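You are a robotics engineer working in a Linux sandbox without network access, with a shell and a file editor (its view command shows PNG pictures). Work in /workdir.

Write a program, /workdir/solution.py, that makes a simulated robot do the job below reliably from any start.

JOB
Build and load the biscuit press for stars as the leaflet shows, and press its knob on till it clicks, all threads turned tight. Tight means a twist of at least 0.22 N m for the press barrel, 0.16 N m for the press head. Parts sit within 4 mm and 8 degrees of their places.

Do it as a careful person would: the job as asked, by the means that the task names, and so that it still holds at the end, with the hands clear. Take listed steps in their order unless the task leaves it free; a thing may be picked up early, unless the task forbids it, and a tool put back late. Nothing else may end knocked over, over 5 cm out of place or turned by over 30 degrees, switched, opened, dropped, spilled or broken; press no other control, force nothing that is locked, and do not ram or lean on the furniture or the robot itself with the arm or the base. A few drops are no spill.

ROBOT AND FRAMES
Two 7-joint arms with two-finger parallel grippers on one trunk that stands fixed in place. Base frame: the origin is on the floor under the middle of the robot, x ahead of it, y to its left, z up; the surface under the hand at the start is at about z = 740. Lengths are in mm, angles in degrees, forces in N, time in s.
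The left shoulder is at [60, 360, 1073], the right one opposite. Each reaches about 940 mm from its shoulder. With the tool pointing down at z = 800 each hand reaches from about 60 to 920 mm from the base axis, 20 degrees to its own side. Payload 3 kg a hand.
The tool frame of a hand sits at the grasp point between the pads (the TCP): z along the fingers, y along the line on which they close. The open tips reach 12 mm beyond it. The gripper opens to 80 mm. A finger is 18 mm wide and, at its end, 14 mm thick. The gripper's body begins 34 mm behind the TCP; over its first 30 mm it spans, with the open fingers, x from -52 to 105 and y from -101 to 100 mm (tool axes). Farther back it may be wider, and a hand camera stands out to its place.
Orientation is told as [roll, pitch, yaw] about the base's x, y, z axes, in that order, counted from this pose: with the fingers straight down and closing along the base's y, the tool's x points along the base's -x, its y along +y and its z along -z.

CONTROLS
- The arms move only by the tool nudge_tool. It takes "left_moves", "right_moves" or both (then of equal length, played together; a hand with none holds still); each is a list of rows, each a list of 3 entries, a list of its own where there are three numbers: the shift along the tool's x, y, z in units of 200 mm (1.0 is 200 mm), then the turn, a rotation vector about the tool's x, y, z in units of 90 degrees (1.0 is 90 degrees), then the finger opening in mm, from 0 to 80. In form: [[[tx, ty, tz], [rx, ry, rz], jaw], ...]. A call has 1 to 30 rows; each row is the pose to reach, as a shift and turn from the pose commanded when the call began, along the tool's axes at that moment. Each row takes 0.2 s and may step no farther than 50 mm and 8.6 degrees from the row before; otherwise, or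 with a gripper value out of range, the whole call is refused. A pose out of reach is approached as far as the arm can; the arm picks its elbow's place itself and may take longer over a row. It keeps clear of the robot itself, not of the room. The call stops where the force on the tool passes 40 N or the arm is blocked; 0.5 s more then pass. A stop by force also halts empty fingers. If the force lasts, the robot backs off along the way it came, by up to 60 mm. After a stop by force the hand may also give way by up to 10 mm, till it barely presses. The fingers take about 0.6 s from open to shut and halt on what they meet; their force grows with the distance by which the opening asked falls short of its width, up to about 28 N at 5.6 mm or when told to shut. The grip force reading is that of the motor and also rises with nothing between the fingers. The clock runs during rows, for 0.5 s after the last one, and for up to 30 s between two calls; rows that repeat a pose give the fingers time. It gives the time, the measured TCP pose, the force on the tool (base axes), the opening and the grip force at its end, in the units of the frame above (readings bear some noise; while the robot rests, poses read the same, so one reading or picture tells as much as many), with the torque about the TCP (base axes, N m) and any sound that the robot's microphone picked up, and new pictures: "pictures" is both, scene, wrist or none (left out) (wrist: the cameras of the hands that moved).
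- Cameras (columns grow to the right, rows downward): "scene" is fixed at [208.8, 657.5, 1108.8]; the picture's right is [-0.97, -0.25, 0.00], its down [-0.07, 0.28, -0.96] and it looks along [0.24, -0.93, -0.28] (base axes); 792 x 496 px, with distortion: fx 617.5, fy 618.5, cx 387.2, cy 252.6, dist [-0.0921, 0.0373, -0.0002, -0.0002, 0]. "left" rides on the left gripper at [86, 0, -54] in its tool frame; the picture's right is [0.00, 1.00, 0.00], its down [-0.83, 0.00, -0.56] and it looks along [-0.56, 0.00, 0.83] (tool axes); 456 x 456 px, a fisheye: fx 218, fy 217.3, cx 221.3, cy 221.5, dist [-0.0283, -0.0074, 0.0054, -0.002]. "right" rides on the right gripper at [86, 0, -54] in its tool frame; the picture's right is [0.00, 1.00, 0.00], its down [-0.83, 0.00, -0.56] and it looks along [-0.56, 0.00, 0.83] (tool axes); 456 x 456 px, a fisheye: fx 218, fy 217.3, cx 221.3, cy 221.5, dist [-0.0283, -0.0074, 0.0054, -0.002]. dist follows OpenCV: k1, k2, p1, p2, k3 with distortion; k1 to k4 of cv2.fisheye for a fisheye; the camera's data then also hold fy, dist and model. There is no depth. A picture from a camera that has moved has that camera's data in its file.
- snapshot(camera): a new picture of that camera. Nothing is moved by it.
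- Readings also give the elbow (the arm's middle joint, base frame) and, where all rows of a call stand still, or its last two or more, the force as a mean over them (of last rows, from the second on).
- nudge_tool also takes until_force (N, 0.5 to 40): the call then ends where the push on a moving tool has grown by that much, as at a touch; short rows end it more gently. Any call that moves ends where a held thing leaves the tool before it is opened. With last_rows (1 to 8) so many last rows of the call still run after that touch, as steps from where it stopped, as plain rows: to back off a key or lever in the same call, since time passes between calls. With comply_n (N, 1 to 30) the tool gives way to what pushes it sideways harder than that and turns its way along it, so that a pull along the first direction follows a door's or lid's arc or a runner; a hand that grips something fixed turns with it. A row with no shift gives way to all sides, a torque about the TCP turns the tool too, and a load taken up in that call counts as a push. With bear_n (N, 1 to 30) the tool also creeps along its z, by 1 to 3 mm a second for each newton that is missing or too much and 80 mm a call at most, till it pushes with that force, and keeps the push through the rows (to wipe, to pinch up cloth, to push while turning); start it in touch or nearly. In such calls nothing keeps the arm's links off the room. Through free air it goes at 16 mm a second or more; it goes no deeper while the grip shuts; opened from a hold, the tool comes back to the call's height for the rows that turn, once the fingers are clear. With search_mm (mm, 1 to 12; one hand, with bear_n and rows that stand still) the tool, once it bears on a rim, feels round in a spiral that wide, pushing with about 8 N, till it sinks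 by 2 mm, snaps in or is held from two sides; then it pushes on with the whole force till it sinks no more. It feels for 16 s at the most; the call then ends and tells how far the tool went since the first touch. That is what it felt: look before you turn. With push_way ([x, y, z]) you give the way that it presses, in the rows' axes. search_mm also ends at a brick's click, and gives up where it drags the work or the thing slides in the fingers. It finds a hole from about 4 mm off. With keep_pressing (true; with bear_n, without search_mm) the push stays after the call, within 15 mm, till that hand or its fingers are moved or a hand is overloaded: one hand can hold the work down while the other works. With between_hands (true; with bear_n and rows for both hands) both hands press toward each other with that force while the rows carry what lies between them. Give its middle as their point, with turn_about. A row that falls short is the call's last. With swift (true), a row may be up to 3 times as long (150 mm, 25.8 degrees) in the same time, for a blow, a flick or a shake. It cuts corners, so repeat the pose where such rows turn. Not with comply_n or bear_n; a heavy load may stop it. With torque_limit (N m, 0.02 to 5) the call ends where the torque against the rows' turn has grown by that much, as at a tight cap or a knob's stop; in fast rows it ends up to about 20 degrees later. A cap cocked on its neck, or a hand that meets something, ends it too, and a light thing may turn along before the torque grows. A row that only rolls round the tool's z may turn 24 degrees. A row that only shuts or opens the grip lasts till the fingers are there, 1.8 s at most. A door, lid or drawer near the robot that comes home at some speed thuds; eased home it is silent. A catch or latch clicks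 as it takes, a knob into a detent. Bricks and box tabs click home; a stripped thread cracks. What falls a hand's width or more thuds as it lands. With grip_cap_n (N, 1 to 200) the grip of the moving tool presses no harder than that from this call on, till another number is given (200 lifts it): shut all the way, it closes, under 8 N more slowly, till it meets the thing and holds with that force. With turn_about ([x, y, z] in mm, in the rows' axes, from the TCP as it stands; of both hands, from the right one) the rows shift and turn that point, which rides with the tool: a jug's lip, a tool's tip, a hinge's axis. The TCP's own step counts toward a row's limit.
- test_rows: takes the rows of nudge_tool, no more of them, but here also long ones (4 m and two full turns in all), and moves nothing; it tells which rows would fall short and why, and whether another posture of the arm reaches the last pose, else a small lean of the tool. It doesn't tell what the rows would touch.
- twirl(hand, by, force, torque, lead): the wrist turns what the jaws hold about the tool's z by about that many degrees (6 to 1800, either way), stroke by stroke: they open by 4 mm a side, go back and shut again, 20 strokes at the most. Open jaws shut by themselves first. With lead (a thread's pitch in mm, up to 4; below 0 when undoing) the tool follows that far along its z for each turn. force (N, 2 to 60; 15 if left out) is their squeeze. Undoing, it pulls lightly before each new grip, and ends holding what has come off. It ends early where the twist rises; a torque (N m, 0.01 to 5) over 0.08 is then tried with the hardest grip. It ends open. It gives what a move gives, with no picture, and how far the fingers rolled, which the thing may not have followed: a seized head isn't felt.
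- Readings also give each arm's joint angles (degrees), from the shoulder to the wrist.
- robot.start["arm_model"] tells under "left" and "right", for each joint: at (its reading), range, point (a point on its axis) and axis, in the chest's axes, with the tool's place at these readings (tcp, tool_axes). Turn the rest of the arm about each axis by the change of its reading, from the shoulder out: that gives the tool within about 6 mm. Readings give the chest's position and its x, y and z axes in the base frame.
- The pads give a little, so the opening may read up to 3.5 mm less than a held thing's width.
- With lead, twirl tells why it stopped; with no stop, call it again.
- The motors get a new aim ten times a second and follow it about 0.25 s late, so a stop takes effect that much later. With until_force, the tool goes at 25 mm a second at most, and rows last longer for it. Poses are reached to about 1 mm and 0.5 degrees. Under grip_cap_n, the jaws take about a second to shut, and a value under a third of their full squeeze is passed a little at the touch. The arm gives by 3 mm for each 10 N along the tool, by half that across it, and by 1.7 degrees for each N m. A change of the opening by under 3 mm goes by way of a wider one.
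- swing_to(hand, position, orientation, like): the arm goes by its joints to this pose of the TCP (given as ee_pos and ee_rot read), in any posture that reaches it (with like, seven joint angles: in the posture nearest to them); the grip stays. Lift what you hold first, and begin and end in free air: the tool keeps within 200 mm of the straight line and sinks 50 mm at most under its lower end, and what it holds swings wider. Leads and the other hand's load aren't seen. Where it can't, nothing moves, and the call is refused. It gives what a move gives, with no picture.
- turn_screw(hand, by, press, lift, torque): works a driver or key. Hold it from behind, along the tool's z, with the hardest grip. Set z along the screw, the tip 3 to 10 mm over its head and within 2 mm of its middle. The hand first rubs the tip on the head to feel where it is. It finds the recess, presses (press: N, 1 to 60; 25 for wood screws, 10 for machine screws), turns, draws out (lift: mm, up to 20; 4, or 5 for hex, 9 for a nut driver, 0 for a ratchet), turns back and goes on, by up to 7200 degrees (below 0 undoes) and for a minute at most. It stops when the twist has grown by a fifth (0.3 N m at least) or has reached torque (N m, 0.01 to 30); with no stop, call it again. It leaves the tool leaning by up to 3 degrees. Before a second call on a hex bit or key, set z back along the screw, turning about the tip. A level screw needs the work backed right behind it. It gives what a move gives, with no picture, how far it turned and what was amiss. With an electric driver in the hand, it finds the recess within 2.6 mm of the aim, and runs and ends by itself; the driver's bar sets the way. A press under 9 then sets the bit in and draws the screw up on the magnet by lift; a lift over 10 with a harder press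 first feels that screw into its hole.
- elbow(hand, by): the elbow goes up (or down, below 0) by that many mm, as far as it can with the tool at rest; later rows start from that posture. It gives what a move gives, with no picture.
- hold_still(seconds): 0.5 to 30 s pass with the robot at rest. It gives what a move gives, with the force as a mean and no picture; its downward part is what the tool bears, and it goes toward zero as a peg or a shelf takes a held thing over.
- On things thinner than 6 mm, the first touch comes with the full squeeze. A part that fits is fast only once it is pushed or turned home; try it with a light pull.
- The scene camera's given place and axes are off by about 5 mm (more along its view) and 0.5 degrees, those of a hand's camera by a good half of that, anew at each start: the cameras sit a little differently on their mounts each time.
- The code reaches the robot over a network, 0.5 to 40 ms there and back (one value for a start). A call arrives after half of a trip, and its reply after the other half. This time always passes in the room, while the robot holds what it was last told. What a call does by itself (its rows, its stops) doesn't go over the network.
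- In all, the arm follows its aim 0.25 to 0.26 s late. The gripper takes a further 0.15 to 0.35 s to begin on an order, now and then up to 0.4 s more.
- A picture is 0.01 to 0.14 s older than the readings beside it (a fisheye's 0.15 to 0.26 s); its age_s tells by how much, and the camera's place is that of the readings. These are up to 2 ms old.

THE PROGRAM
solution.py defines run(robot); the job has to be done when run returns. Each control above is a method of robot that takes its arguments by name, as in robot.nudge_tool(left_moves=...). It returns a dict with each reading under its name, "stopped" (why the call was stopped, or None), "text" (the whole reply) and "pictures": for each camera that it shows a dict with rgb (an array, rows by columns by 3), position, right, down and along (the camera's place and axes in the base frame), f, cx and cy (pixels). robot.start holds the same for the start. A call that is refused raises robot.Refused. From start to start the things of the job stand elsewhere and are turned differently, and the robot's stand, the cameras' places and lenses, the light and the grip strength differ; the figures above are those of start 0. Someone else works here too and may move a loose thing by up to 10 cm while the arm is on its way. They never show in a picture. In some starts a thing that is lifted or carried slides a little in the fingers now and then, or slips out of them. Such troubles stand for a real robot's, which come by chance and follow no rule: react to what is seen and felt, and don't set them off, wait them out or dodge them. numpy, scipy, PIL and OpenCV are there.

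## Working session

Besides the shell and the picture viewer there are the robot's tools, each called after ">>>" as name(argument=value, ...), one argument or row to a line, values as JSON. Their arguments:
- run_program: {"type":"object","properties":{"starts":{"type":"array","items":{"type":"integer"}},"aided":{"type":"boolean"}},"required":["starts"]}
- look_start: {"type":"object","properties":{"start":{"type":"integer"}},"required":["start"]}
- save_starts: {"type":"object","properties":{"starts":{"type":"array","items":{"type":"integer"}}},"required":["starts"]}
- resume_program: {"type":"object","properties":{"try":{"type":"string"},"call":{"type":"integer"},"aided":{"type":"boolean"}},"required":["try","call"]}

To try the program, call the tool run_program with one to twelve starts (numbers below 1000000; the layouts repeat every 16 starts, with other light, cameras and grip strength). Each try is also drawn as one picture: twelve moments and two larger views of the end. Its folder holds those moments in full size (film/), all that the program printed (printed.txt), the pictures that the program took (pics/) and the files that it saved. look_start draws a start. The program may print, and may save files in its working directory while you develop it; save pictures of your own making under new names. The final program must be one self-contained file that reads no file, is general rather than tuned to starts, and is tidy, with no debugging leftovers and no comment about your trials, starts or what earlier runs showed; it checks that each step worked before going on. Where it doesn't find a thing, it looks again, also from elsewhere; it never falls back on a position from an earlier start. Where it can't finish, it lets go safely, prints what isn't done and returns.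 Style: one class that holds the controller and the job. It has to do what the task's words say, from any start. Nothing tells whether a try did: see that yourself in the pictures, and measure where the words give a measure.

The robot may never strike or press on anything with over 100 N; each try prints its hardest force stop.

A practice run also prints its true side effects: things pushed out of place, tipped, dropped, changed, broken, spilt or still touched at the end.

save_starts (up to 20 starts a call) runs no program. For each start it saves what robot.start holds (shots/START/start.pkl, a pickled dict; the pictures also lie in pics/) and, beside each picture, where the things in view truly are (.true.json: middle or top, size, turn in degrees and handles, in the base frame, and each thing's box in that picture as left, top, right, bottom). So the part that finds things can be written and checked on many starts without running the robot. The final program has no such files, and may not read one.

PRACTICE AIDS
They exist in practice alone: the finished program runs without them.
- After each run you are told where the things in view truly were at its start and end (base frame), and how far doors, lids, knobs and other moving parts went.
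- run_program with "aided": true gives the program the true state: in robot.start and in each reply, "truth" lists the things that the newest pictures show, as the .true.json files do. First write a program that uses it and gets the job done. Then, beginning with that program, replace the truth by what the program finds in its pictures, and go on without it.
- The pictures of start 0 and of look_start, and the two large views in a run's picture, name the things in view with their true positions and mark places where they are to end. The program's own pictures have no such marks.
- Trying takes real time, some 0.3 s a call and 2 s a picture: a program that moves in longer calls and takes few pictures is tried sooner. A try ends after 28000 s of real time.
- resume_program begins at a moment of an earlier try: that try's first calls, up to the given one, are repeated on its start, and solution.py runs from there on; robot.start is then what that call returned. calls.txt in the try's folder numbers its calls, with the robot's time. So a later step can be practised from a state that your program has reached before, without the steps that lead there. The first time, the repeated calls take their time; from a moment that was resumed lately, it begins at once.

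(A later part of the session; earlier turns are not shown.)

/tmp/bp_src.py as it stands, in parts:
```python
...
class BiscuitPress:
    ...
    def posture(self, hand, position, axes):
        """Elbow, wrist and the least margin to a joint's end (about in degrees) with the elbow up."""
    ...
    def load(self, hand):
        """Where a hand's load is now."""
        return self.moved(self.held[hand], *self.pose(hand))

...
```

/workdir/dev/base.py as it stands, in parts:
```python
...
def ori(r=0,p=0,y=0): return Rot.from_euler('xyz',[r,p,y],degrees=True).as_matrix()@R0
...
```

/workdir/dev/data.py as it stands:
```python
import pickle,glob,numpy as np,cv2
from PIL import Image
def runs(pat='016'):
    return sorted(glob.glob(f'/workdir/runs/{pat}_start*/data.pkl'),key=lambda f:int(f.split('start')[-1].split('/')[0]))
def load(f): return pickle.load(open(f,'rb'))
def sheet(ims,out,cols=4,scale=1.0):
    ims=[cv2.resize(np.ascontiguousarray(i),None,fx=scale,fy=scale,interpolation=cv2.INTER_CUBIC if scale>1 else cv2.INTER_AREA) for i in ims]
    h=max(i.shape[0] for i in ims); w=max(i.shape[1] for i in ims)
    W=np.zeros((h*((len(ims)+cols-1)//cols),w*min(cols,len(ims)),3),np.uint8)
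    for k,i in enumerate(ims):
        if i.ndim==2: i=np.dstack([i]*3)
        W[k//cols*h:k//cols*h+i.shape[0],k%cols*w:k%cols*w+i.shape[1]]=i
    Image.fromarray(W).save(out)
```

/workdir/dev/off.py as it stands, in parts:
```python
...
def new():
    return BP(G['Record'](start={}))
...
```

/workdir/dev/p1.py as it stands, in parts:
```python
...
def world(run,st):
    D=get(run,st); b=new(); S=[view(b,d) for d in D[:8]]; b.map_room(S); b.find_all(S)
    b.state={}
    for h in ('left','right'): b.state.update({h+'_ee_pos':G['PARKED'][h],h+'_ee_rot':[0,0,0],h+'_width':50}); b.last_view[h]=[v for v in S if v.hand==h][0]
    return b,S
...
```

>>> run_program(
  starts=[6,9,10,11,12,13,14,15,5,8,4,7],
  aided=true,
)

```text
start 6: the program ran to its end; ended at 986 s after 542 calls; force stops 1, the hardest at 40 N; side effects: pressed on wallx- with the arm or base; picture: runs/033_start6/film.png
truly, at the start (base frame, mm): nose ring middle [465.0, 79.0, 752.0], turned -71.0 degrees; star disc middle [445.0, 256.0, 761.0], turned 93.0 degrees; chilled green dough middle [397.0, 329.0, 770.0], turned -16.0 degrees; chilled pink dough middle [642.0, 110.0, 760.0], turned -53.0 degrees; press piston middle [627.0, -285.0, 798.0], turned 3.0 degrees; press barrel middle [459.0, -9.0, 795.0], turned 99.0 degrees; press head middle [585.0, -157.0, 763.0], turned -42.0 degrees; press knob middle [666.0, -220.0, 755.0], turned 159.0 degrees; parts board middle [530.0, -185.0, 745.0], turned -90.0 degrees; cross disc middle [535.0, 261.0, 761.0], turned 93.0 degrees; bar disc middle [625.0, 266.0, 761.0], turned 93.0 degrees; disc board middle [533.0, 303.0, 749.0], turned -87.0 degrees; press leaflet middle [825.0, 122.0, 873.0], turned -94.0 degrees
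truly, at the end (base frame, mm): nose ring middle [464.0, 77.0, 752.0], turned -22.0 degrees; chilled green dough middle [464.0, 78.0, 774.0], turned -37.0 degrees; chilled pink dough middle [464.0, 78.0, 814.0], turned -64.0 degrees; press piston middle [465.0, 78.0, 882.0], turned 41.0 degrees; press barrel middle [464.0, 77.0, 809.0], turned 153.0 degrees; press head middle [464.0, 77.0, 865.0], turned -21.0 degrees; press knob middle [465.0, 78.0, 934.0], turned -150.0 degrees; disc board middle [533.0, 303.0, 749.0], turned -87.0 degrees; parts board middle [530.0, -185.0, 745.0], turned -90.0 degrees; cross disc middle [535.0, 261.0, 761.0], turned 93.0 degrees
DONE
Trying again: the right arm was stopped in row 11 (right hand): the force on the tool pass
Trying again: the right arm was stopped in row 3 (right hand): the arm was blocked (forear
Trying again: the right arm fell short
Trying again: the right arm fell short
Trying again: the right arm fell short
Trying again: the right arm fell short

start 9: the program ran to its end; ended at 1008 s after 524 calls; force stops 0; side effects: none; picture: runs/033_start9/film.png
truly, at the start (base frame, mm): nose ring middle [416.0, 9.0, 752.0], turned -3.0 degrees; star disc middle [440.0, 213.0, 761.0], turned 90.0 degrees; chilled green dough middle [355.0, 239.0, 760.0], turned 174.0 degrees; chilled pink dough middle [670.0, 94.0, 760.0], turned 7.0 degrees; press piston middle [578.0, 110.0, 788.0], turned -70.0 degrees; press barrel middle [544.0, -56.0, 765.0], turned 180.0 degrees; press head middle [597.0, -48.0, 753.0], turned 170.0 degrees; press knob middle [459.0, 113.0, 755.0], turned -1.0 degrees; parts board middle [524.0, -236.0, 745.0], turned -88.0 degrees; press leaflet middle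 [830.0, -44.0, 873.0], turned -91.0 degrees; cross disc middle [530.0, 213.0, 761.0], turned 90.0 degrees; disc board middle [530.0, 255.0, 749.0], turned -90.0 degrees; bar disc middle [620.0, 213.0, 761.0], turned 90.0 degrees
truly, at the end (base frame, mm): nose ring middle [413.0, 10.0, 752.0], turned 54.0 degrees; chilled green dough middle [413.0, 9.0, 774.0], turned -138.0 degrees; chilled pink dough middle [412.0, 11.0, 814.0], turned 7.0 degrees; press piston middle [413.0, 11.0, 882.0], turned -131.0 degrees; press barrel middle [413.0, 10.0, 809.0], turned -51.0 degrees; press head middle [413.0, 10.0, 865.0], turned 117.0 degrees; press knob middle [413.0, 11.0, 934.0], turned -60.0 degrees; parts board middle [524.0, -236.0, 745.0], turned -88.0 degrees; disc board middle [530.0, 255.0, 749.0], turned -90.0 degrees; cross disc middle [530.0, 213.0, 761.0], turned 90.0 degrees
DONE
Trying again: the piston slipped out of the fingers

start 10: the program ran to its end; ended at 408 s after 288 calls; force stops 0; side effects: none; picture: runs/033_start10/film.png
truly, at the start (base frame, mm): nose ring middle [704.0, -101.0, 752.0], turned 98.0 degrees; star disc middle [493.0, 98.0, 761.0], turned 93.0 degrees; chilled green dough middle [479.0, 217.0, 770.0], turned -161.0 degrees; chilled pink dough middle [665.0, 285.0, 760.0], turned 128.0 degrees; press piston middle [424.0, -197.0, 788.0], turned -142.0 degrees; press barrel middle [620.0, -108.0, 795.0], turned -105.0 degrees; press head middle [529.0, -446.0, 763.0], turned 17.0 degrees; press knob middle [555.0, -244.0, 765.0], turned -152.0 degrees; cross disc middle [583.0, 104.0, 761.0], turned 93.0 degrees; disc board middle [581.0, 146.0, 749.0], turned -87.0 degrees; bar disc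 middle [673.0, 109.0, 761.0], turned 93.0 degrees; parts board middle [560.0, -340.0, 745.0], turned -95.0 degrees; press leaflet middle [869.0, -69.0, 873.0], turned -88.0 degrees
truly, at the end (base frame, mm): nose ring middle [709.0, -105.0, 752.0], turned 98.0 degrees; star disc middle [709.0, -104.0, 751.0], turned 13.0 degrees; chilled green dough middle [479.0, 217.0, 770.0], turned -161.0 degrees; chilled pink dough middle [665.0, 285.0, 760.0], turned 128.0 degrees; press piston middle [424.0, -197.0, 788.0], turned -142.0 degrees; press barrel middle [620.0, -108.0, 795.0], turned -105.0 degrees; press head middle [529.0, -446.0, 763.0], turned 17.0 degrees; press knob middle [555.0, -244.0, 765.0], turned -152.0 degrees; parts board middle [560.0, -340.0, 745.0], turned -95.0 degrees
DONE
Trying again: the star disc does not go in
Giving up: the star disc is nowhere to be seen
Not done: put the star disc on, put the barrel on, screw the barrel tight, put the green d

start 11: the program ran to its end; ended at 952 s after 532 calls; force stops 0; side effects: none; picture: runs/033_start11/film.png
truly, at the start (base frame, mm): nose ring middle [625.0, 45.0, 752.0], turned 113.0 degrees; star disc middle [540.0, 163.0, 761.0], turned 90.0 degrees; chilled green dough middle [768.0, 69.0, 760.0], turned -109.0 degrees; chilled pink dough middle [470.0, 178.0, 765.0], turned 64.0 degrees; press piston middle [510.0, -152.0, 788.0], turned 175.0 degrees; press barrel middle [779.0, -353.0, 795.0], turned -135.0 degrees; press head middle [697.0, -226.0, 763.0], turned -166.0 degrees; press knob middle [476.0, -363.0, 755.0], turned -24.0 degrees; cross disc middle [630.0, 163.0, 761.0], turned 90.0 degrees; disc board middle [630.0, 205.0, 749.0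], turned -90.0 degrees; bar disc middle [720.0, 163.0, 761.0], turned 90.0 degrees; parts board middle [630.0, -285.0, 745.0], turned -90.0 degrees; press leaflet middle [913.0, 31.0, 873.0], turned -90.0 degrees
truly, at the end (base frame, mm): nose ring middle [624.0, 44.0, 752.0], turned 177.0 degrees; star disc middle [624.0, 44.0, 751.0], turned 134.0 degrees; chilled green dough middle [625.0, 43.0, 774.0], turned -107.0 degrees; chilled pink dough middle [622.0, 43.0, 814.0], turned 94.0 degrees; press piston middle [624.0, 44.0, 882.0], turned -159.0 degrees; press barrel middle [624.0, 44.0, 809.0], turned -37.0 degrees; press head middle [624.0, 44.0, 865.0], turned 19.0 degrees; press knob middle [624.0, 44.0, 934.0], turned 46.0 degrees; parts board middle [630.0, -285.0, 745.0], turned -90.0 degrees
DONE

start 12: the program ran to its end; ended at 994 s after 524 calls; force stops 0; side effects: none; picture: runs/033_start12/film.png
truly, at the start (base frame, mm): nose ring middle [620.0, -3.0, 752.0], turned 46.0 degrees; star disc middle [440.0, 263.0, 761.0], turned 90.0 degrees; chilled green dough middle [637.0, 449.0, 760.0], turned -177.0 degrees; chilled pink dough middle [669.0, 162.0, 760.0], turned -136.0 degrees; press piston middle [429.0, -175.0, 798.0], turned 105.0 degrees; press barrel middle [491.0, -98.0, 805.0], turned -179.0 degrees; press head middle [462.0, 23.0, 753.0], turned -55.0 degrees; press knob middle [545.0, 169.0, 755.0], turned 78.0 degrees; bar disc middle [620.0, 263.0, 761.0], turned 90.0 degrees; cross disc middle [530.0, 263.0, 761.0], turned 90.0 degrees; disc board middle [530.0, 305.0, 749.0], turned -90.0 degrees; press leaflet middle [819.0, 55.0, 873.0], turned -89.0 degrees; parts board middle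 [509.0, -183.0, 745.0], turned -91.0 degrees
truly, at the end (base frame, mm): nose ring middle [622.0, -1.0, 752.0], turned 123.0 degrees; chilled green dough middle [622.0, -3.0, 774.0], turned -10.0 degrees; chilled pink dough middle [621.0, 0.0, 814.0], turned -135.0 degrees; press piston middle [622.0, -2.0, 882.0], turned 106.0 degrees; press barrel middle [622.0, -1.0, 809.0], turned 148.0 degrees; press head middle [622.0, -1.0, 865.0], turned -35.0 degrees; press knob middle [622.0, -2.0, 934.0], turned 18.0 degrees; parts board middle [509.0, -183.0, 745.0], turned -91.0 degrees; disc board middle [530.0, 305.0, 749.0], turned -90.0 degrees; cross disc middle [530.0, 263.0, 761.0], turned 90.0 degrees
DONE
Trying again: the right arm fell short
Trying again: the right arm fell short

start 13: the program ran to its end; ended at 922 s after 503 calls; force stops 0; side effects: none; picture: runs/033_start13/film.png
truly, at the start (base frame, mm): nose ring middle [552.0, -5.0, 752.0], turned -52.0 degrees; star disc middle [400.0, 158.0, 761.0], turned 94.0 degrees; chilled green dough middle [360.0, 239.0, 770.0], turned 112.0 degrees; chilled pink dough middle [608.0, 235.0, 770.0], turned 165.0 degrees; press piston middle [495.0, -180.0, 798.0], turned -59.0 degrees; press barrel middle [391.0, -225.0, 805.0], turned 62.0 degrees; press head middle [460.0, -342.0, 763.0], turned -81.0 degrees; press knob middle [312.0, -243.0, 755.0], turned -26.0 degrees; bar disc middle [579.0, 169.0, 761.0], turned 94.0 degrees; parts board middle [480.0, -285.0, 745.0], turned -90.0 degrees; cross disc middle [489.0, 163.0, 761.0], turned 94.0 degrees; disc board middle [487.0, 205.0, 749.0], turned -86.0 degrees; press leaflet middle [773.0, -16.0, 873.0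], turned -86.0 degrees
truly, at the end (base frame, mm): nose ring middle [550.0, -4.0, 752.0], turned 15.0 degrees; chilled green dough middle [550.0, -4.0, 774.0], turned 94.0 degrees; chilled pink dough middle [550.0, -2.0, 814.0], turned 95.0 degrees; press piston middle [550.0, -4.0, 882.0], turned -37.0 degrees; press barrel middle [550.0, -4.0, 809.0], turned 142.0 degrees; press head middle [550.0, -4.0, 865.0], turned -87.0 degrees; press knob middle [550.0, -4.0, 934.0], turned -6.0 degrees; parts board middle [480.0, -285.0, 745.0], turned -90.0 degrees; folded blue t-shirt middle [642.0, 721.0, 771.0], turned -89.0 degrees; folded navy t-shirt middle [645.0, 725.0, 750.0], turned -91.0 degrees
DONE

start 14: the program ran to its end; ended at 998 s after 537 calls; force stops 0; side effects: none; picture: runs/033_start14/film.png
truly, at the start (base frame, mm): nose ring middle [349.0, -73.0, 752.0], turned 111.0 degrees; star disc middle [440.0, 163.0, 761.0], turned 90.0 degrees; chilled green dough middle [485.0, 55.0, 760.0], turned -115.0 degrees; chilled pink dough middle [406.0, 71.0, 760.0], turned -77.0 degrees; press piston middle [485.0, -58.0, 788.0], turned -66.0 degrees; press barrel middle [641.0, -49.0, 795.0], turned 32.0 degrees; press head middle [332.0, -293.0, 753.0], turned -70.0 degrees; press knob middle [698.0, -291.0, 755.0], turned -127.0 degrees; cross disc middle [530.0, 163.0, 761.0], turned 90.0 degrees; bar disc middle [620.0, 163.0, 761.0], turned 90.0 degrees; disc board middle [530.0, 205.0, 749.0], turned -90.0 degrees; parts board middle [492.0, -275.0, 745.0], turned -97.0 degrees; press leaflet middle [817.0, -6.0, 873.0], turned -91.0 degrees
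truly, at the end (base frame, mm): nose ring middle [579.0, -2.0, 752.0], turned 59.0 degrees; chilled green dough middle [578.0, -2.0, 774.0], turned -86.0 degrees; chilled pink dough middle [578.0, -1.0, 814.0], turned -17.0 degrees; press piston middle [579.0, -3.0, 882.0], turned -65.0 degrees; press barrel middle [579.0, -2.0, 809.0], turned -16.0 degrees; press head middle [579.0, -2.0, 865.0], turned 142.0 degrees; press knob middle [579.0, -3.0, 934.0], turned -107.0 degrees; parts board middle [492.0, -275.0, 745.0], turned -97.0 degrees
DONE
Trying again: the left arm has no clear way

start 15: the program ran to its end; ended at 920 s after 506 calls; force stops 0; side effects: none; picture: runs/033_start15/film.png
truly, at the start (base frame, mm): nose ring middle [425.0, -95.0, 752.0], turned 83.0 degrees; star disc middle [440.0, 113.0, 761.0], turned 90.0 degrees; chilled green dough middle [674.0, 15.0, 760.0], turned -115.0 degrees; chilled pink dough middle [361.0, 131.0, 760.0], turned -34.0 degrees; press piston middle [354.0, -226.0, 788.0], turned 131.0 degrees; press barrel middle [589.0, -477.0, 795.0], turned 60.0 degrees; press head middle [550.0, -360.0, 763.0], turned 97.0 degrees; press knob middle [642.0, -100.0, 755.0], turned 142.0 degrees; cross disc middle [530.0, 113.0, 761.0], turned 90.0 degrees; bar disc middle [620.0, 113.0, 761.0], turned 90.0 degrees; disc board middle [530.0, 155.0, 749.0], turned -90.0 degrees; parts board middle [527.0, -336.0, 745.0], turned -93.0 degrees; press leaflet middle [819.0, -45.0, 873.0], turned -90.0 degrees
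truly, at the end (base frame, mm): nose ring middle [425.0, -96.0, 752.0], turned 150.0 degrees; star disc middle [425.0, -96.0, 751.0], turned 136.0 degrees; chilled green dough middle [424.0, -97.0, 774.0], turned -61.0 degrees; chilled pink dough middle [424.0, -96.0, 814.0], turned -84.0 degrees; press piston middle [425.0, -96.0, 882.0], turned 151.0 degrees; press barrel middle [425.0, -96.0, 809.0], turned 172.0 degrees; press head middle [425.0, -96.0, 865.0], turned 128.0 degrees; press knob middle [425.0, -96.0, 934.0], turned 163.0 degrees; parts board middle [527.0, -336.0, 745.0], turned -93.0 degrees; folded blue t-shirt middle [692.0, 671.0, 771.0], turned -89.0 degrees
DONE

start 5: the program ran to its end; ended at 1500 s after 923 calls; force stops 0; side effects: press head is still touched; picture: runs/033_start5/film.png
truly, at the start (base frame, mm): nose ring middle [628.0, 6.0, 752.0], turned 22.0 degrees; star disc middle [490.0, 263.0, 761.0], turned 90.0 degrees; chilled green dough middle [697.0, 127.0, 760.0], turned -55.0 degrees; chilled pink dough middle [493.0, 423.0, 760.0], turned -14.0 degrees; press piston middle [720.0, -63.0, 788.0], turned -122.0 degrees; press barrel middle [581.0, -123.0, 805.0], turned -85.0 degrees; press head middle [625.0, -304.0, 761.0], turned 173.0 degrees; press knob middle [515.0, 31.0, 755.0], turned -174.0 degrees; bar disc middle [670.0, 263.0, 761.0], turned 90.0 degrees; cross disc middle [580.0, 263.0, 761.0], turned 90.0 degrees; press leaflet middle [871.0, 82.0, 873.0], turned -91.0 degrees; disc board middle [580.0, 305.0, 749.0], turned -90.0 degrees; parts board middle [580.0, -185.0, 745.0], turned -90.0 degrees
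truly, at the end (base frame, mm): nose ring middle [623.0, 8.0, 752.0], turned 98.0 degrees; chilled green dough middle [622.0, 9.0, 774.0], turned -94.0 degrees; chilled pink dough middle [622.0, 8.0, 814.0], turned 161.0 degrees; press piston middle [623.0, 9.0, 882.0], turned -93.0 degrees; press barrel middle [623.0, 8.0, 809.0], turned -3.0 degrees; press head middle [622.0, 9.0, 870.0], turned 89.0 degrees; press knob middle [515.0, 31.0, 755.0], turned -174.0 degrees; parts board middle [580.0, -185.0, 745.0], turned -90.0 degrees; press leaflet middle [871.0, 82.0, 873.0], turned -91.0 degrees; cross disc middle [580.0, 263.0, 761.0], turned 90.0 degrees; bar disc middle [670.0, 263.0, 761.0], turned 90.0 degrees; disc board middle [580.0, 305.0, 749.0], turned -90.0 degrees
line 1389, in work | line 1373, in attempt | line 1285, in add | line 1025, in insert | line 987, in lower | line 612, in move | line 599, in nudge | line 1422, in call | if r['time']>CAP: raise SystemError('dev time cap') | SystemError: dev time cap
Trying again: the pink dough slipped out of the fingers
Trying again: the piston hangs lower than it seems to
Trying again: the head slipped out of the fingers
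Trying again: the head slipped out of the fingers
Trying again: the fingers met something on the way to the head
Trying again: the head does not go in
Trying again: the head does not go in

start 8: the program ran to its end; ended at 948 s after 539 calls; force stops 0; side effects: none; picture: runs/033_start8/film.png
truly, at the start (base frame, mm): nose ring middle [623.0, 4.0, 752.0], turned -109.0 degrees; star disc middle [540.0, 113.0, 761.0], turned 90.0 degrees; chilled green dough middle [717.0, 12.0, 760.0], turned -4.0 degrees; chilled pink dough middle [604.0, 208.0, 770.0], turned 131.0 degrees; press piston middle [483.0, -35.0, 788.0], turned 127.0 degrees; press barrel middle [674.0, -121.0, 795.0], turned 166.0 degrees; press head middle [529.0, -466.0, 759.0], turned 144.0 degrees; press knob middle [748.0, -190.0, 755.0], turned -48.0 degrees; cross disc middle [630.0, 113.0, 761.0], turned 90.0 degrees; disc board middle [630.0, 155.0, 749.0], turned -90.0 degrees; parts board middle [625.0, -339.0, 745.0], turned -91.0 degrees; bar disc middle [720.0, 113.0, 761.0], turned 90.0 degrees
truly, at the end (base frame, mm): nose ring middle [620.0, 3.0, 752.0], turned -33.0 degrees; star disc middle [620.0, 4.0, 751.0], turned -166.0 degrees; chilled green dough middle [620.0, 2.0, 774.0], turned -74.0 degrees; chilled pink dough middle [620.0, 4.0, 814.0], turned 119.0 degrees; press piston middle [619.0, 4.0, 882.0], turned 117.0 degrees; press barrel middle [620.0, 3.0, 809.0], turned -114.0 degrees; press head middle [620.0, 3.0, 865.0], turned 5.0 degrees; press knob middle [619.0, 4.0, 934.0], turned -48.0 degrees; parts board middle [625.0, -339.0, 745.0], turned -91.0 degrees
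DONE

start 4: the program ran to its end; ended at 1083 s after 606 calls; force stops 0; side effects: none; picture: runs/033_start4/film.png
truly, at the start (base frame, mm): nose ring middle [700.0, 30.0, 752.0], turned -46.0 degrees; star disc middle [490.0, 163.0, 761.0], turned 90.0 degrees; chilled green dough middle [466.0, 72.0, 760.0], turned 13.0 degrees; chilled pink dough middle [499.0, 284.0, 770.0], turned -116.0 degrees; press piston middle [572.0, -113.0, 788.0], turned 48.0 degrees; press barrel middle [436.0, -87.0, 765.0], turned 12.0 degrees; press head middle [542.0, -386.0, 763.0], turned 55.0 degrees; press knob middle [678.0, -129.0, 755.0], turned 37.0 degrees; parts board middle [564.0, -280.0, 745.0], turned -90.0 degrees; cross disc middle [580.0, 163.0, 761.0], turned 90.0 degrees; disc board middle [580.0, 205.0, 749.0], turned -90.0 degrees; bar disc middle [670.0, 163.0, 761.0], turned 90.0 degrees; press leaflet middle [860.0, -43.0, 873.0], turned -90.0 degrees
truly, at the end (base frame, mm): nose ring middle [698.0, 27.0, 752.0], turned 38.0 degrees; star disc middle [698.0, 26.0, 751.0], turned 162.0 degrees; chilled green dough middle [698.0, 27.0, 774.0], turned -36.0 degrees; chilled pink dough middle [698.0, 27.0, 814.0], turned -167.0 degrees; press piston middle [697.0, 27.0, 882.0], turned 49.0 degrees; press barrel middle [698.0, 27.0, 809.0], turned -155.0 degrees; press head middle [697.0, 27.0, 865.0], turned 38.0 degrees; press knob middle [678.0, -129.0, 755.0], turned 37.0 degrees; parts board middle [564.0, -280.0, 745.0], turned -90.0 degrees
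flipped
DONE
Trying again: the head does not get tight
Giving up: dev: one try only
Not done: screw the head tight, put the knob on

start 7: the program ran to its end; ended at 814 s after 445 calls; force stops 0; side effects: none; picture: runs/033_start7/film.png
truly, at the start (base frame, mm): nose ring middle [590.0, -121.0, 752.0], turned -134.0 degrees; star disc middle [453.0, 60.0, 761.0], turned 90.0 degrees; chilled green dough middle [588.0, -15.0, 760.0], turned -137.0 degrees; chilled pink dough middle [396.0, -89.0, 760.0], turned 141.0 degrees; press piston middle [467.0, -479.0, 798.0], turned -116.0 degrees; press barrel middle [415.0, -230.0, 795.0], turned 51.0 degrees; press head middle [523.0, -316.0, 763.0], turned -65.0 degrees; press knob middle [615.0, -516.0, 756.0], turned -21.0 degrees; cross disc middle [543.0, 60.0, 761.0], turned 90.0 degrees; bar disc middle [633.0, 60.0, 761.0], turned 90.0 degrees; disc board middle [543.0, 102.0, 749.0], turned -90.0 degrees; parts board middle [526.0, -378.0, 745.0], turned -96.0 degrees; press leaflet middle [830.0, -183.0, 873.0], turned -99.0 degrees
truly, at the end (base frame, mm): nose ring middle [593.0, -118.0, 752.0], turned -53.0 degrees; chilled green dough middle [593.0, -119.0, 774.0], turned -170.0 degrees; chilled pink dough middle [593.0, -118.0, 814.0], turned 121.0 degrees; press piston middle [393.0, -432.0, 758.0], turned -65.0 degrees; press barrel middle [593.0, -118.0, 809.0], turned 137.0 degrees; press head middle [524.0, -316.0, 763.0], turned -65.0 degrees; press knob middle [615.0, -516.0, 756.0], turned -21.0 degrees; parts board middle [526.0, -378.0, 745.0], turned -96.0 degrees; folded blue t-shirt middle [692.0, 621.0, 771.0], turned -89.0 degrees; folded navy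 t-shirt middle [695.0, 625.0, 750.0], turned -91.0 degrees
DONE
Trying again: the piston slipped out of the fingers
Trying again: the right arm fell short
Trying again: the fingers met something on the way to the piston
Trying again: the fingers met something on the way to the piston
Trying again: the fingers met something on the way to the piston
Trying again: the fingers met something on the way to the piston
Not done: put the piston on, put the head on, scr
```

```bash
cd /workdir/runs; echo == 6; grep -B3 -A3 -E "Trying|short" 033_start6/log.txt | cut -c1-200 | head -60; echo == 12;  grep -B3 -A1 -E "Trying|short" 033_start12/log.txt | cut -c1-200 | head -30; echo == 14;  grep -B5 -A3 -E "Trying|short" 033_start14/log.txt | cut -c1-160 | head -30
```

```text
== 6
  72   144   hover right c33 az230 slant0 w61 press [-0.4  1.5  0. ] t0/0
  75   151   lower foot 27.6 aim err [ 1.9 -1.2] F[ 0.6 -0.8 -0.1] M[-1.  1. -3.]
  81   156   lower foot 21.4 aim err [-1.3 -0.8] F[-0.4  1.2  0.7] M[ 1. -1.  2.]
   !! 86 short right 97 10 [ 373.9 -284.2 1022.1] [-0.6, 0.2, 9.7] [23.0, -38.5, -9.2, 161.4, -7.6, 57.2, 10.2] stopped in row 2 (right hand): the arm was blocked; the commanded pose is now the measur
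       sight ring [ 0.2 -1.3  0. ] 0.59
       inside 1.00 4
  95   180   inspect star disc True press [-0.3  0.1  0. ] t0/0 truth ([465.0, 80.0, 751.0], 0)
--
       sight body [ 0.9 -0.4 -0. ] 0.44
       on top [-0.6 -0.7] -1.1 2 0.51
 249   418 add GREEN DOUGH
   !! 250 short right 122 11 [ 417.6 -195.5  999.7] [0.2, -0.2, 18.8] [55.8, -24.9, -31.6, 152.2, -16.4, 50.3, 18.4] stopped in row 11 (right hand): the force on the tool passed its limit at 40 N (the
Trying again: the right arm was stopped in row 11 (right hand): the force on the tool passed its limit at 40 N (the readings are from after the stop); the commanded pose is now the measured one
   !! 251 short right 44 0 [ 417.3 -194.4 1006.1] [-0.1, -0.1, 19.1] [51.4, -24.4, -26.7, 151.7, -13.9, 51.2, 16.5] stopped in row 3 (right hand): the arm was blocked (forearm on something outside); t
Trying again: the right arm was stopped in row 3 (right hand): the arm was blocked (forearm on something outside); the commanded pose is now the measured one
 251   423 add GREEN DOUGH
   !! 252 short right 181 18 [ 409.1 -208.  1006.4] [-0.5, 0.3, 18.1] [44.4, -25.8, -20.9, 153.6, -12.0, 51.7, 14.8] stopped in row 3 (right hand): the arm was blocked (forearm on something outside); 
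   !! 253 short right 160 16 [ 401.1 -226.2 1010.5] [-0.8, 0.6, 16.0] [42.1, -29.0, -20.8, 155.3, -13.2, 53.5, 15.9] stopped in row 3 (right hand): the arm was blocked (forearm on something outside); 
Trying again: the right arm fell short
 253   426 add GREEN DOUGH
   !! 254 short right 152 16 [ 394.3 -234.5 1008.4] [-1.7, 1.7, 15.4] [37.8, -29.4, -16.8, 156.2, -11.8, 54.7, 14.8] stopped in row 3 (right hand): the arm was blocked (forearm on something outside); 
   !! 255 short right 131 14 [ 386.7 -254.1 1011.6] [-2.2, 1.9, 13.3] [31.8, -32.0, -13.2, 157.9, -10.7, 56.0, 13.6] stopped in row 3 (right hand): the arm was blocked (forearm on something outside); 
Trying again: the right arm fell short
 255   432 add GREEN DOUGH
   !! 256 short right 99 11 [ 375.2 -283.4 1019.1] [-2.0, 1.9, 10.1] [24.6, -36.7, -10.4, 160.3, -9.3, 58.5, 11.3] stopped in row 4 (right hand): the arm was blocked (forearm on something outside); th
   !! 257 short right 43 5 [ 360.  -332.4 1042.1] [-0.6, 0.6, 4.5] [16.2, -45.1, -10.5, 162.2, -8.9, 63.4, 8.4] stopped in row 5 (right hand): the arm was blocked (forearm on something outside); the c
Trying again: the right arm fell short
 257   437 add GREEN DOUGH
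 262   445   locate green dough [396.6 328.4 768.9] m0.82 [-0.4 -0.6 -1.1] t0/0
 262   445   plan_pick left c18 az170 slant15 w63
--
 387   700   hover right c24 az270 slant45 w70 press [-1.2  0.7  0. ] t0/0
 389   706   lower foot 194.3 aim err [-1.2  0.7] F[-0.4  0.4 -0.5] M[ 0. -2. -2.]
 397   722   lower foot 117.9 aim err [-1.3  1.2] F[-0.8 -0.7 -0.5] M[-7. -3. -2.]
   !! 402 short right 108 21 [ 373.5 -268.3 1031.6] [-8.9, 3.2, 19.0] [28.6, -36.1, -7.8, 157.9, -15.0, 62.6, 10.6] stopped in row 4 (right hand): the arm was blocked; the commanded pose is now the me
   !! 403 short right 82 16 [ 366.8 -293.1 1038.7] [-6.9, 2.0, 14.3] [23.0, -40.4, -7.1, 159.8, -12.7, 63.3, 9.2] stopped in row 4 (right hand): the arm was blocked; the commanded pose is now the meas
Trying again: the right arm fell short
 403   733 add HEAD
       sight head [-1.  -1.1 -0. ] 0.57
       on top [ 0.2 -0. ] 4.8 1 0.65
--
       sight head [ 0.8  0.9 -0. ] 0.65
       on top [0.1 0.2] -0.7 0 0.67
 505   919 add KNOB
   !! 506 short right 8 0 [ 678.  -170.8  816.6] [0.0, 0.3, 13.3] [14.0, 37.3, 3.2, 104.5, -3.1, 38.6, 5.7] None
 509   926   locate knob [ 665.6 -218.4  754.7] m0.56 [-0.4  1.6 -0.3] t3/0
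 509   926   plan_pick right c26 az180 slant0 w58
 519   949   grasp right c26 az180 slant0 w58 w34.6
== 12
       sight body [ 0.5  1.  -0. ] 0.4
       on top [-0.6 -0.6] -1.3 1 0.44
 239   421 add GREEN DOUGH
   !! 240 short right 44 3 [ 424.3 -286.  1022.2] [-0.1, -0.3, 8.0] [32.7, -29.8, -21.3, 154.2, -13.0, 54.3, 13.7] stopped in row 12 (right hand): the arm was blocked; the commanded pose is now the me
   !! 241 short right 114 8 [ 420.6 -289.2 1022.2] [-0.3, 0.0, 7.8] [28.7, -29.9, -17.5, 154.7, -11.0, 54.5, 12.1] stopped in row 3 (right hand): the arm was blocked (forearm on something outside); th
Trying again: the right arm fell short
 241   426 add GREEN DOUGH
   !! 242 short right 89 6 [ 405.2 -306.8 1029.7] [-0.5, 0.1, 6.1] [23.9, -34.0, -14.9, 156.7, -10.4, 56.9, 11.1] stopped in row 4 (right hand): the arm was blocked; the commanded pose is now the meas
   !! 243 short right 59 4 [ 386.4 -328.4 1039.3] [-0.3, -0.2, 4.0] [21.1, -39.9, -15.3, 159.2, -11.6, 60.1, 11.1] stopped in row 4 (right hand): the arm was blocked; the commanded pose is now the mea
Trying again: the right arm fell short
 243   430 add GREEN DOUGH
   !! 244 short right 56 4 [ 383.9 -331.9 1038. ] [-0.3, -0.1, 3.8] [17.3, -39.9, -12.0, 159.7, -9.3, 59.8, 8.9] stopped in row 3 (right hand): the arm was blocked; the commanded pose is now the measu
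 249   439   locate green dough [636.6 449.8 759.6] m0.81 [-0.4  0.8 -0.4] t90/90
--
 386   724   inspect head True press [ 1.2 -0.7  0. ] t0/0 truth ([622.0, -2.0, 871.0], 0)
 386   724 screw_head 
 400   746   grasp left c18 az-85 slant88 w80 w48.5
   !! 402 short right 50 1 [657.4 -17.2 961.1] [0.2, 42.5, -17.6] [19.1, 68.1, 6.7, 28.2, 22.7, 115.8, 45.2] None
 411   763   grasp  w56.5
== 14
 208   371   stroke 335->205 went 130 z853.3 F[ 1.6 -0.5  6.4] Mz -0.01 0.01
 215   385   stroke 335->205 went 130 z852.8 F[0.7 0.  8.1] Mz -0.05 -0.02
 216   386   workplace [349.7 -73.1 802. ]
       slid [ 3.3 -0.3  0.3] 0.38
 220   394   check_load load [ 1.5 -1.5 -0.2] t0/1
Trying again: the left arm has no clear way
 222   396 set_down 
       slid [-2.5  0.8  0.3] 0.42
 225   404   check_load load [ 0.1  0.6 -1.4] t0/1
--
       inside 0.91 32
 386   689   inspect piston True press [0.2 0.  0. ] t0/0 truth ([580.0, -2.0, 882.0], 0)
 386   689 add HEAD
 391   697   locate head [ 332.2 -292.   751. ] m0.60 [ 0.2  1.  -2. ] t0/0
 391   697   plan_pick left c74 az350 slant45 w80
   !! 396 short left 83 10 [ 296.7 -265.1  872.2] [8.9, 41.8, -177.3] [51.4, 35.9, 27.3, 106.8, -80.9, 52.4, -48.2] None
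 403   734   grasp left c74 az350 slant45 w80 w57.0
       slid [-0.7  1.   2.5] 0.6
 409   750   check_load load [-1.4  1.  -2.7] t0/1
```

```bash
cd /workdir/dev; cat > fk.py <<'EOF'
from off import *
from scipy.spatial.transform import Rotation
def fk(start,hand,q):
    M=start['arm_model'][hand]; J=M['joints'] if 'joints' in M else M
    R,t=np.eye(3),np.zeros(3); pts=[]
    for j,a in zip(J,q):
        p=R@np.array(j['point'])+t; ax=R@np.array(j['axis']); Q=Rotation.from_rotvec(ax*np.radians(a-j['at'])).as_matrix()
        R,t=Q@R,Q@(t-p)+p; pts.append(p)
    return np.array(pts)+np.array(start['chest position'])
if __name__=='__main__':
    b=new(); s=pickle.load(open('/workdir/shots/6/start.pkl','rb')); print(s['arm_model']['right'].keys() if hasattr(s['arm_model']['right'],'keys') else '')
    for p,yaw,q in (([373.9,-284.2,1022.1],10,[23.0,-38.5,-9.2,161.4,-7.6,57.2,10.2]),([417.6,-195.5,999.7],19,[55.8,-24.9,-31.6,152.2,-16.4,50.3,18.4]),([360.,-332.4,1042.1],4,[16.2,-45.1,-10.5,162.2,-8.9,63.4,8.4]),([424.3,-286.,1022.2],8,[32.7,-29.8,-21.3,154.2,-13.0,54.3,13.7]),([383.9,-331.9,1038.],4,[17.3,-39.9,-12.0,159.7,-9.3,59.8,8.9]),([349,-372,1059],0,[-19,-51,16,162,13,68,-14])):
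        print(fk(s,'right',q)[3],b.posture('right',np.array(p),ori(0,0,yaw))[0])
    for i in range(16):
        s=pickle.load(open(f'/workdir/shots/{i}/start.pkl','rb')); print(i,s['left_elbow'],s['right_elbow'],s['right_ee_pos'],s['left_ee_pos'])
    for p in ([400,520,1060],[350,-370,1060],[430,-330,1000],[430,-330,1050],[430,-90,1000],[480,-340,1000],[500,-360,1040],[500,-400,1050],[480,520,1040],[330,-290,800],[330,-290,900]): print(p,b.posture('right' if p[1]<0 else 'left',np.array(p),ori(0,0,0))[0])
EOF
python3 fk.py; python3 -c "
from PIL import Image
import glob
ims=[Image.open(glob.glob(f'/workdir/shots/{i}/pics/*scene.png')[0]) for i in (6,12)]
c=Image.new('RGB',(1584,496)); c.paste(ims[0],(0,0)); c.paste(ims[1],(792,0)); c.resize((1188,372)).save('/tmp/o.png')"
```

```text
dict_keys(['at', 'range', 'point', 'axis', 'slides', 'tcp', 'tool_axes'])Traceback (most recent call last):
  File "/workdir/dev/fk.py", line 13, in <module>
    print(fk(s,'right',q)[3],b.posture('right',np.array(p),ori(0,0,yaw))[0])
          ~~^^^^^^^^^^^^^
  File "/workdir/dev/fk.py", line 7, in fk
    p=R@np.array(j['point'])+t; ax=R@np.array(j['axis']); Q=Rotation.from_rotvec(ax*np.radians(a-j['at'])).as_matrix()
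                 ~^^^^^^^^^
TypeError: string indices must be integers, not 'str'
```

View /tmp/o.png

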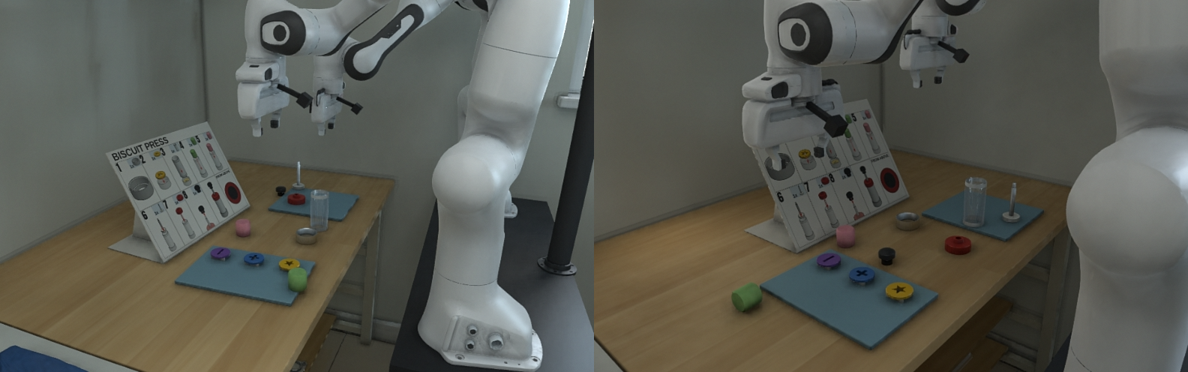

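```bash
cd /workdir/dev; python3 - <<'EOF'
import re
s=open('fk.py').read()
s=s.replace("J=M['joints'] if 'joints' in M else M","J=[dict(point=p,axis=a,at=t) for p,a,t in zip(M['point'],M['axis'],M['at'])]")
open('fk.py','w').write(s)
EOF
python3 fk.py; python3 - <<'EOF'
from p1 import *
for st in (6,12,5,13):
    b,S=world('033',st); print(st,b.table.ravel())
EOF
```

```text
dict_keys(['at', 'range', 'point', 'axis', 'slides', 'tcp', 'tool_axes'])
[ -57.2 -424.1 1371.1] [ -67.3 -390.7 1372.6]
[  56.8 -441.7 1389.3] [  25.7 -375.8 1397.8]
[ -95.7 -421.  1353.6] [-104.4 -375.1 1355.2]
[   0.2 -434.1 1385.5] [ -12.7 -374.8 1391.5]
[ -69.3 -418.3 1367.3] [ -74.7 -371.7 1370.7]
[-117.6 -274.9 1333.6] [-123.9 -352.4 1343.3]
0 [181.6, 291.1, 1366.6] [58.4, -356.7, 1398.6] [482.9, -342.3, 991.0] [570.2, 39.7, 1044.9]
1 [153.2, 344.1, 1386.7] [119.2, -350.3, 1394.2] [547.4, -294.2, 995.7] [614.0, 258.6, 1073.0]
2 [109.5, 333.9, 1395.2] [-7.0, -360.5, 1393.3] [445.1, -290.0, 1062.0] [510.3, 140.5, 1013.9]
3 [176.1, 335.4, 1376.5] [49.1, -351.4, 1398.5] [497.8, -262.5, 1057.7] [627.5, 222.3, 1048.5]
4 [106.0, 336.3, 1393.8] [60.7, -350.4, 1396.5] [490.9, -237.4, 1021.8] [513.7, 141.1, 1043.5]
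5 [215.2, 314.5, 1355.0] [125.2, -358.7, 1391.7] [592.9, -340.8, 1078.1] [644.8, 162.2, 1006.5]
6 [87.5, 345.3, 1398.3] [100.4, -339.3, 1398.2] [500.5, -192.3, 993.5] [524.2, 199.2, 1072.5]
7 [185.5, 284.7, 1366.7] [-5.9, -340.5, 1390.9] [438.1, -488.2, 1085.4] [564.7, 32.6, 1021.2]
8 [142.4, 322.8, 1383.7] [33.6, -352.6, 1397.3] [485.1, -278.3, 1060.4] [569.4, 135.0, 1077.6]
9 [73.3, 352.5, 1401.5] [185.2, -316.9, 1369.7] [603.3, -157.9, 1008.0] [528.7, 281.6, 1079.4]
10 [173.0, 309.0, 1377.9] [23.3, -358.1, 1397.6] [462.0, -357.9, 1013.9] [559.4, 108.2, 988.6]
11 [157.3, 319.9, 1384.3] [70.2, -346.1, 1399.6] [519.3, -228.7, 1087.4] [552.1, 147.0, 989.2]
12 [179.4, 350.9, 1377.2] [228.6, -313.2, 1347.7] [679.1, -166.1, 1069.1] [619.7, 317.6, 991.0]
13 [212.4, 326.8, 1358.1] [136.4, -345.1, 1390.7] [555.2, -275.0, 982.0] [638.0, 206.2, 987.0]
14 [168.9, 309.4, 1377.8] [96.9, -362.1, 1397.7] [546.5, -378.3, 1034.5] [563.3, 119.1, 991.3]
15 [171.5, 281.2, 1367.5] [16.8, -366.2, 1395.2] [483.9, -344.5, 1079.8] [535.1, 5.2, 1024.6]
[400, 520, 1060] [ -17.8  323.4 1388.5]
[350, -370, 1060] [-123.1 -353.7 1343.8]
[430, -330, 1000] [  -2.3 -365.  1394. ]
[430, -330, 1050] [ -27.  -367.1 1388.1]
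[430, -90, 1000] [  81.9 -344.  1398.9]
[480, -340, 1000] [  50.1 -360.5 1399.8]
[500, -360, 1040] [  49.9 -360.  1399.8]
[500, -400, 1050] [  47.7 -358.9 1399.8]
[480, 520, 1040] [  59.5  359.8 1400. ]
[330, -290, 800] [ 148.1 -337.2 1387.1]
[330, -290, 900] [ -19.7 -380.7 1389.5]
6 [ 328. -532. 1116.  660.]
12 [ 328. -532. 1124.  656.]
5 [ 376. -532. 1168.  656.]
13 [ 284. -628. 1060.  560.]
```

```bash
cd /workdir/runs; echo == 10; sed -n '/add STAR/,$p' 033_start10/log.txt | cut -c1-130 | awk '/lower/{n++; if(n>5 && n%4) next} {print}' | head -50; echo == 5; sed -n '/add PISTON/,$p' 033_start5/log.txt | cut -c1-130 | awk '/lower/{n++; if(n>9 && n%6) next} {print}'| head -75
```

```text
== 10
  55   109 add STAR DISC
  63   132   locate star disc [493.6  97.8 760.7] m0.71 [ 0.6 -0.2 -0.3] t1/0
  63   132   plan_pick right c53 az230 slant0 w71
  76   156   grasp right c53 az230 slant0 w71 w47.1
       slid [ 2.2  0.1 -2.6] 0.56
  79   162   check_load load [-2.4 -2.   2.4] t0/0
       sight ring [-0.8  1.3 -0. ] 0.43
  79   162   hover right c35 az220 slant0 w61 press [-0.9  0.4  0. ] t0/0
  81   168   lower foot 28.9 aim err [-1.2 -1.1] F[-0.1  0.8 -0.1] M[ 3. -3.  2.]
  87   173   lower foot 24.4 aim err [-0.8  0.7] F[ 1.7  0.3 -0.6] M[ 3.  0. -1.]
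       slid [-0.2 -0.5 -0.1] 0.33
  92   180   check_load load [-2.6  1.1  2. ] t0/0
       sight ring [-0.  -0.6  0. ] 0.39
  92   180   hover right c41 az150 slant0 w61 press [-2.  -1.2  0. ] t0/0
  94   187   lower foot 26.9 aim err [-0.6 -0.8] F[0.8 0.2 0.2] M[ 1.  2. -3.]
 100   192   lower foot 24.2 aim err [1.  0.1] F[ 0.5  0.  -0.3] M[-3. -4.  1.]
 106   197   lower foot 24.4 aim err [-0.9  0.7] F[-0.1  0.6  0.4] M[ 1. -2.  2.]
 127   214   lower foot 24.5 aim err [-0.2 -0. ] F[-0.4  0.7 -0.1] M[ 0. -3. -1.]
       slid [-0.3 -0.7 -0.2] 0.47
 145   229   check_load load [-2.   0.2  2. ] t0/0
       sight ring [ 1.  -2.8 -0. ] 0.42
 145   229   hover right c43 az150 slant0 w61 press [-2. -2.  0.] t0/0
 153   240   lower foot 26.8 aim err [ 0.1 -0.3] F[-0.2 -0.1  0.7] M[-1. -2.  0.]
 178   261   lower foot 24.7 aim err [0.6 0.8] F[-0.7 -0.8  0.3] M[ 4. -1.  0.]
 203   281   lower foot 24.6 aim err [-0.2  0.1] F[ 0.3  0.7 -0.3] M[ 1. -1. -5.]
Trying again: the star disc does not go in
 222   297 set_down 
 225   305 add STAR DISC
 233   315 survey 
 261   361 survey 
Giving up: the star disc is nowhere to be seen
Not done: put the star disc on, put the barrel on, screw the barrel tight, put the green dough on, put the pink dough on, put the 
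DONE
== 5
 313   550 add PISTON
 320   564   locate piston [720.3 -62.2 789.3] m0.51 [0.3 0.8 1.3] t1/0
 320   564   plan_pick right c11 az190 slant0 w34
 328   589   grasp right c11 az190 slant0 w34 w10.8
       slid [ 7.9 -0.4  7.6] 0.04
 331   594   check_load load [-3.6  0.9 29.9] t0/5
       sight body [1.8 0.3 0. ] 0.52
 331   594   hover right c0 az210 slant0 w24 press [0.3 0.9 0. ] t0/0
 333   597   lower foot 153.0 aim err [ 1.3 -1.4] F[ 0.6 -0.2  0.3] M[-2. -3.  1.]
Trying again: the piston hangs lower than it seems to
 333   597 set_down 
       slid [ 0. -0.  0.] 0.04
 335   601   check_load load [-3.5  0.6 29.3] t0/5
 343   609 add PISTON
 350   621   locate piston [464.3 120.1 788.8] m0.54 [-0.7  0.1  0.8] t1/0
 350   621   plan_pick left c14 az150 slant15 w34
 356   655   grasp left c14 az150 slant15 w34 w10.8
       slid [0.4 0.2 0.3] 0.43
 359   660   check_load load [-0.6 -0.2 -0.2] t0/0
       sight body [-1.5 -0.2  0. ] 0.59
 359   660   hover left c0 az150 slant15 w24 press [-1.2  0.7  0. ] t0/0
 361   667   lower foot 127.9 aim err [0.4 1. ] F[ 0.4  0.2 -0.4] M[-2.  0.  0.]
 365   674   lower foot 93.7 aim err [-0.2  0.3] F[ 1.9  0.6 -0.2] M[ 2. -2.  0.]
       sight body [ 0.1 -0.2 -0. ] 0.44
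       inside 0.93 30
 374   686   inspect piston True press [-1.2  0.4  0. ] t0/0 truth ([624.0, 7.0, 882.0], 0)
 374   686 add HEAD
 380   699   locate head [ 625.7 -302.2  760.4] m0.59 [ 0.7  1.8 -0.6] t15/17
 380   699   plan_pick right c67 az270 slant60 w80
 391   723   grasp right c67 az270 slant60 w80 w56.9
   !! 394 stopped in row 3 (right hand): the held thing left the tool; the commanded pose is now the measured one
   !! 394 short right 94 55 [ 654.7 -224.   869.5] [3.7, 16.8, 32.9] [10.7, 34.2, 3.1, 97.8, -4.1, 65.2, -16.5] stopped in row 3 (
Trying again: the head slipped out of the fingers
 396   733 add HEAD
 404   744   locate head [ 728.9 -118.1  761.3] m0.39 [0.9 0.9 7.3] t5/177
 404   744   plan_pick left c75 az20 slant45 w80
 418   782   grasp left c75 az20 slant45 w80 w56.3
   !! 420 heard: thud
   !! 420 stopped in row 9 (left hand): the held thing left the tool; the commanded pose is now the measured one
   !! 420 short left 69 22 [ 675.4 -107.8  904.5] [-0.8, 37.1, -140.6] [46.5, 51.9, -3.2, 68.1, -39.4, 63.0, -76.3] stopped in row
Trying again: the head slipped out of the fingers
 422   789 add HEAD
 434   808   locate head [ 743.7 -118.4  760.7] m0.40 [1.7 0.6 7.7] t3/180
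 434   808   plan_pick right c85 az340 slant45 w80
Trying again: the fingers met something on the way to the head
 445   834 add HEAD
 451   846   locate head [ 743.3 -118.2  760.6] m0.39 [1.3 0.8 7.6] t3/180
 451   846   plan_pick left c92 az10 slant45 w80
 461   881   grasp left c92 az10 slant45 w80 w57.0
       slid [-1.7 -0.4 -0.8] 0.47
 465   890   check_load load [-0.9 -0.4  7.9] t0/177
       sight body [-1.7  0.4  0. ] 0.49
 465   890   hover left c25 az80 slant45 w70 press [-0.9 -1.2  0. ] t0/0
 467   896   lower foot 193.5 aim err [-0.5 -0.2] F[ 0.2  0.4 -0.3] M[-1.  2.  0.]
 475   911   lower foot 125.3 aim err [-0.9  0.3] F[ 0.2 -0.3  0.6] M[-2. -1.  1.]
       slid [-0.2 -0.3  0.2] 0.52
 479   917   check_load load [-0.6 -0.1  7.8] t0/178
       sight body [0.1 0.  0. ] 0.48
 479   917   hover left c31 az80 slant45 w70 press [-0.8 -1.1  0. ] t0/0
 481   923   lower foot 195.6 aim err [0.9 0.7] F[-0.1  0.5 -0.9] M[-1.  0.  3.]
 489   938   lower foot 124.7 aim err [ 0.4 -0.2] F[-0.1  0.3  0.1] M[ 1.  0. -1.]
 495   943   lower foot 125.0 aim err [ 0.1 -0. ] F[0.2 0.4 0.1] M[ 1.  2. -1.]
 516   960   lower foot 124.7 aim err [-0.  -0.2] F[-0.3 -0.1 -0.1] M[ 0.  2. -2.]
       slid [-0.1  0.3  0.1] 0.55
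 533   977   check_load load [-0.7 -0.   7.7] t0/178
       sight body [-0.2 -0.   0. ] 0.47
 533   977   hover left c32 az80 slant45 w70 press [-1.  -1.2  0. ] t0/0
 557  1009   lower foot 124.5 aim err [ 0.2 -0.2] F[0.1 0.  0. ] M[1. 3. 2.]
 594  1039   lower foot 124.5 aim err [ 0.4 -0.5] F[ 0.2  1.2 -0.1] M[ 1. -2.  0.]
Trying again: the head does not go in
 617  1059 set_down 
       slid [0.4 1.  0.3] 0.54
 622  1072   check_load load [ 0.  -0.2  8.3] t0/178
 627  1079 add HEAD
 632  1087   locate head [460.5 120.5 761. ] m0.44 [-1.5  0.5  8. ] t1/178
```

```bash
cd /workdir/runs; echo == 7; sed -n '/add PISTON/,$p' 033_start7/log.txt | cut -c1-200 | head -28
```

```text
== 7
 294   525 add PISTON
 298   532   locate piston [ 465.5 -479.7  798.5] m0.62 [-1.5 -0.7  0.5] t1/0
 298   532   plan_pick right c14 az160 slant15 w34
 307   563   grasp right c14 az160 slant15 w34 w10.8
   !! 309 heard: thud
   !! 309 stopped in row 12 (right hand): the held thing left the tool; the commanded pose is now the measured one
   !! 309 short right 54 6 [ 560.7 -276.7  979.4] [-0.3, 14.7, 2.4] [5.7, 7.2, 3.1, 121.3, 1.1, 66.2, 5.9] stopped in row 12 (right hand): the held thing left the tool; the commanded pose is now the m
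Trying again: the piston slipped out of the fingers
 311   571 add PISTON
 315   575 survey 
 350   635   locate piston [ 391.4 -430.2  765.7] m0.26 [-0.6  1.8  7.7] t100/108
 350   635   plan_pick right c75 az180 slant75 w34
   !! 352 short right 153 0 [ 346.6 -438.1 1015.9] [4.4, -25.4, 3.0] [-82.0, -98.7, 54.8, 173.8, 82.0, 101.0, -75.5] None
   !! 354 short right 205 0 [ 346.5 -437.7 1012.7] [4.4, -24.8, 3.0] [-81.8, -98.5, 55.5, 173.8, 82.1, 100.8, -75.4] None
   !! 356 short right 98 0 [ 344.1 -438.8 1015.7] [4.8, -25.3, 3.0] [-82.8, -98.8, 54.5, 173.9, 81.8, 101.9, -76.2] None
   !! 358 short right 205 0 [ 345.5 -438.3 1012.8] [4.7, -24.8, 3.0] [-82.6, -98.7, 55.4, 173.8, 82.1, 101.6, -76.0] None
Trying again: the right arm fell short
 359   656 add PISTON
 369   672   locate piston [ 391.2 -430.1  765.4] m0.27 [-0.8  1.9  7.4] t101/108
 369   672   plan_pick right c90 az170 slant90 w34
Trying again: the fingers met something on the way to the piston
 375   688 add PISTON
 383   699   locate piston [ 391.4 -430.6  764.2] m0.28 [-0.6  1.4  6.2] t102/108
 383   699   plan_pick right c99 az170 slant90 w24
Trying again: the fingers met something on the way to the piston
 388   714 add PISTON
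 404   738   locate piston [ 391.5 -429.9  765.4] m0.25 [-0.5  2.1  7.4] t101/108
 404   738   plan_pick right c90 az170 slant90 w34
```

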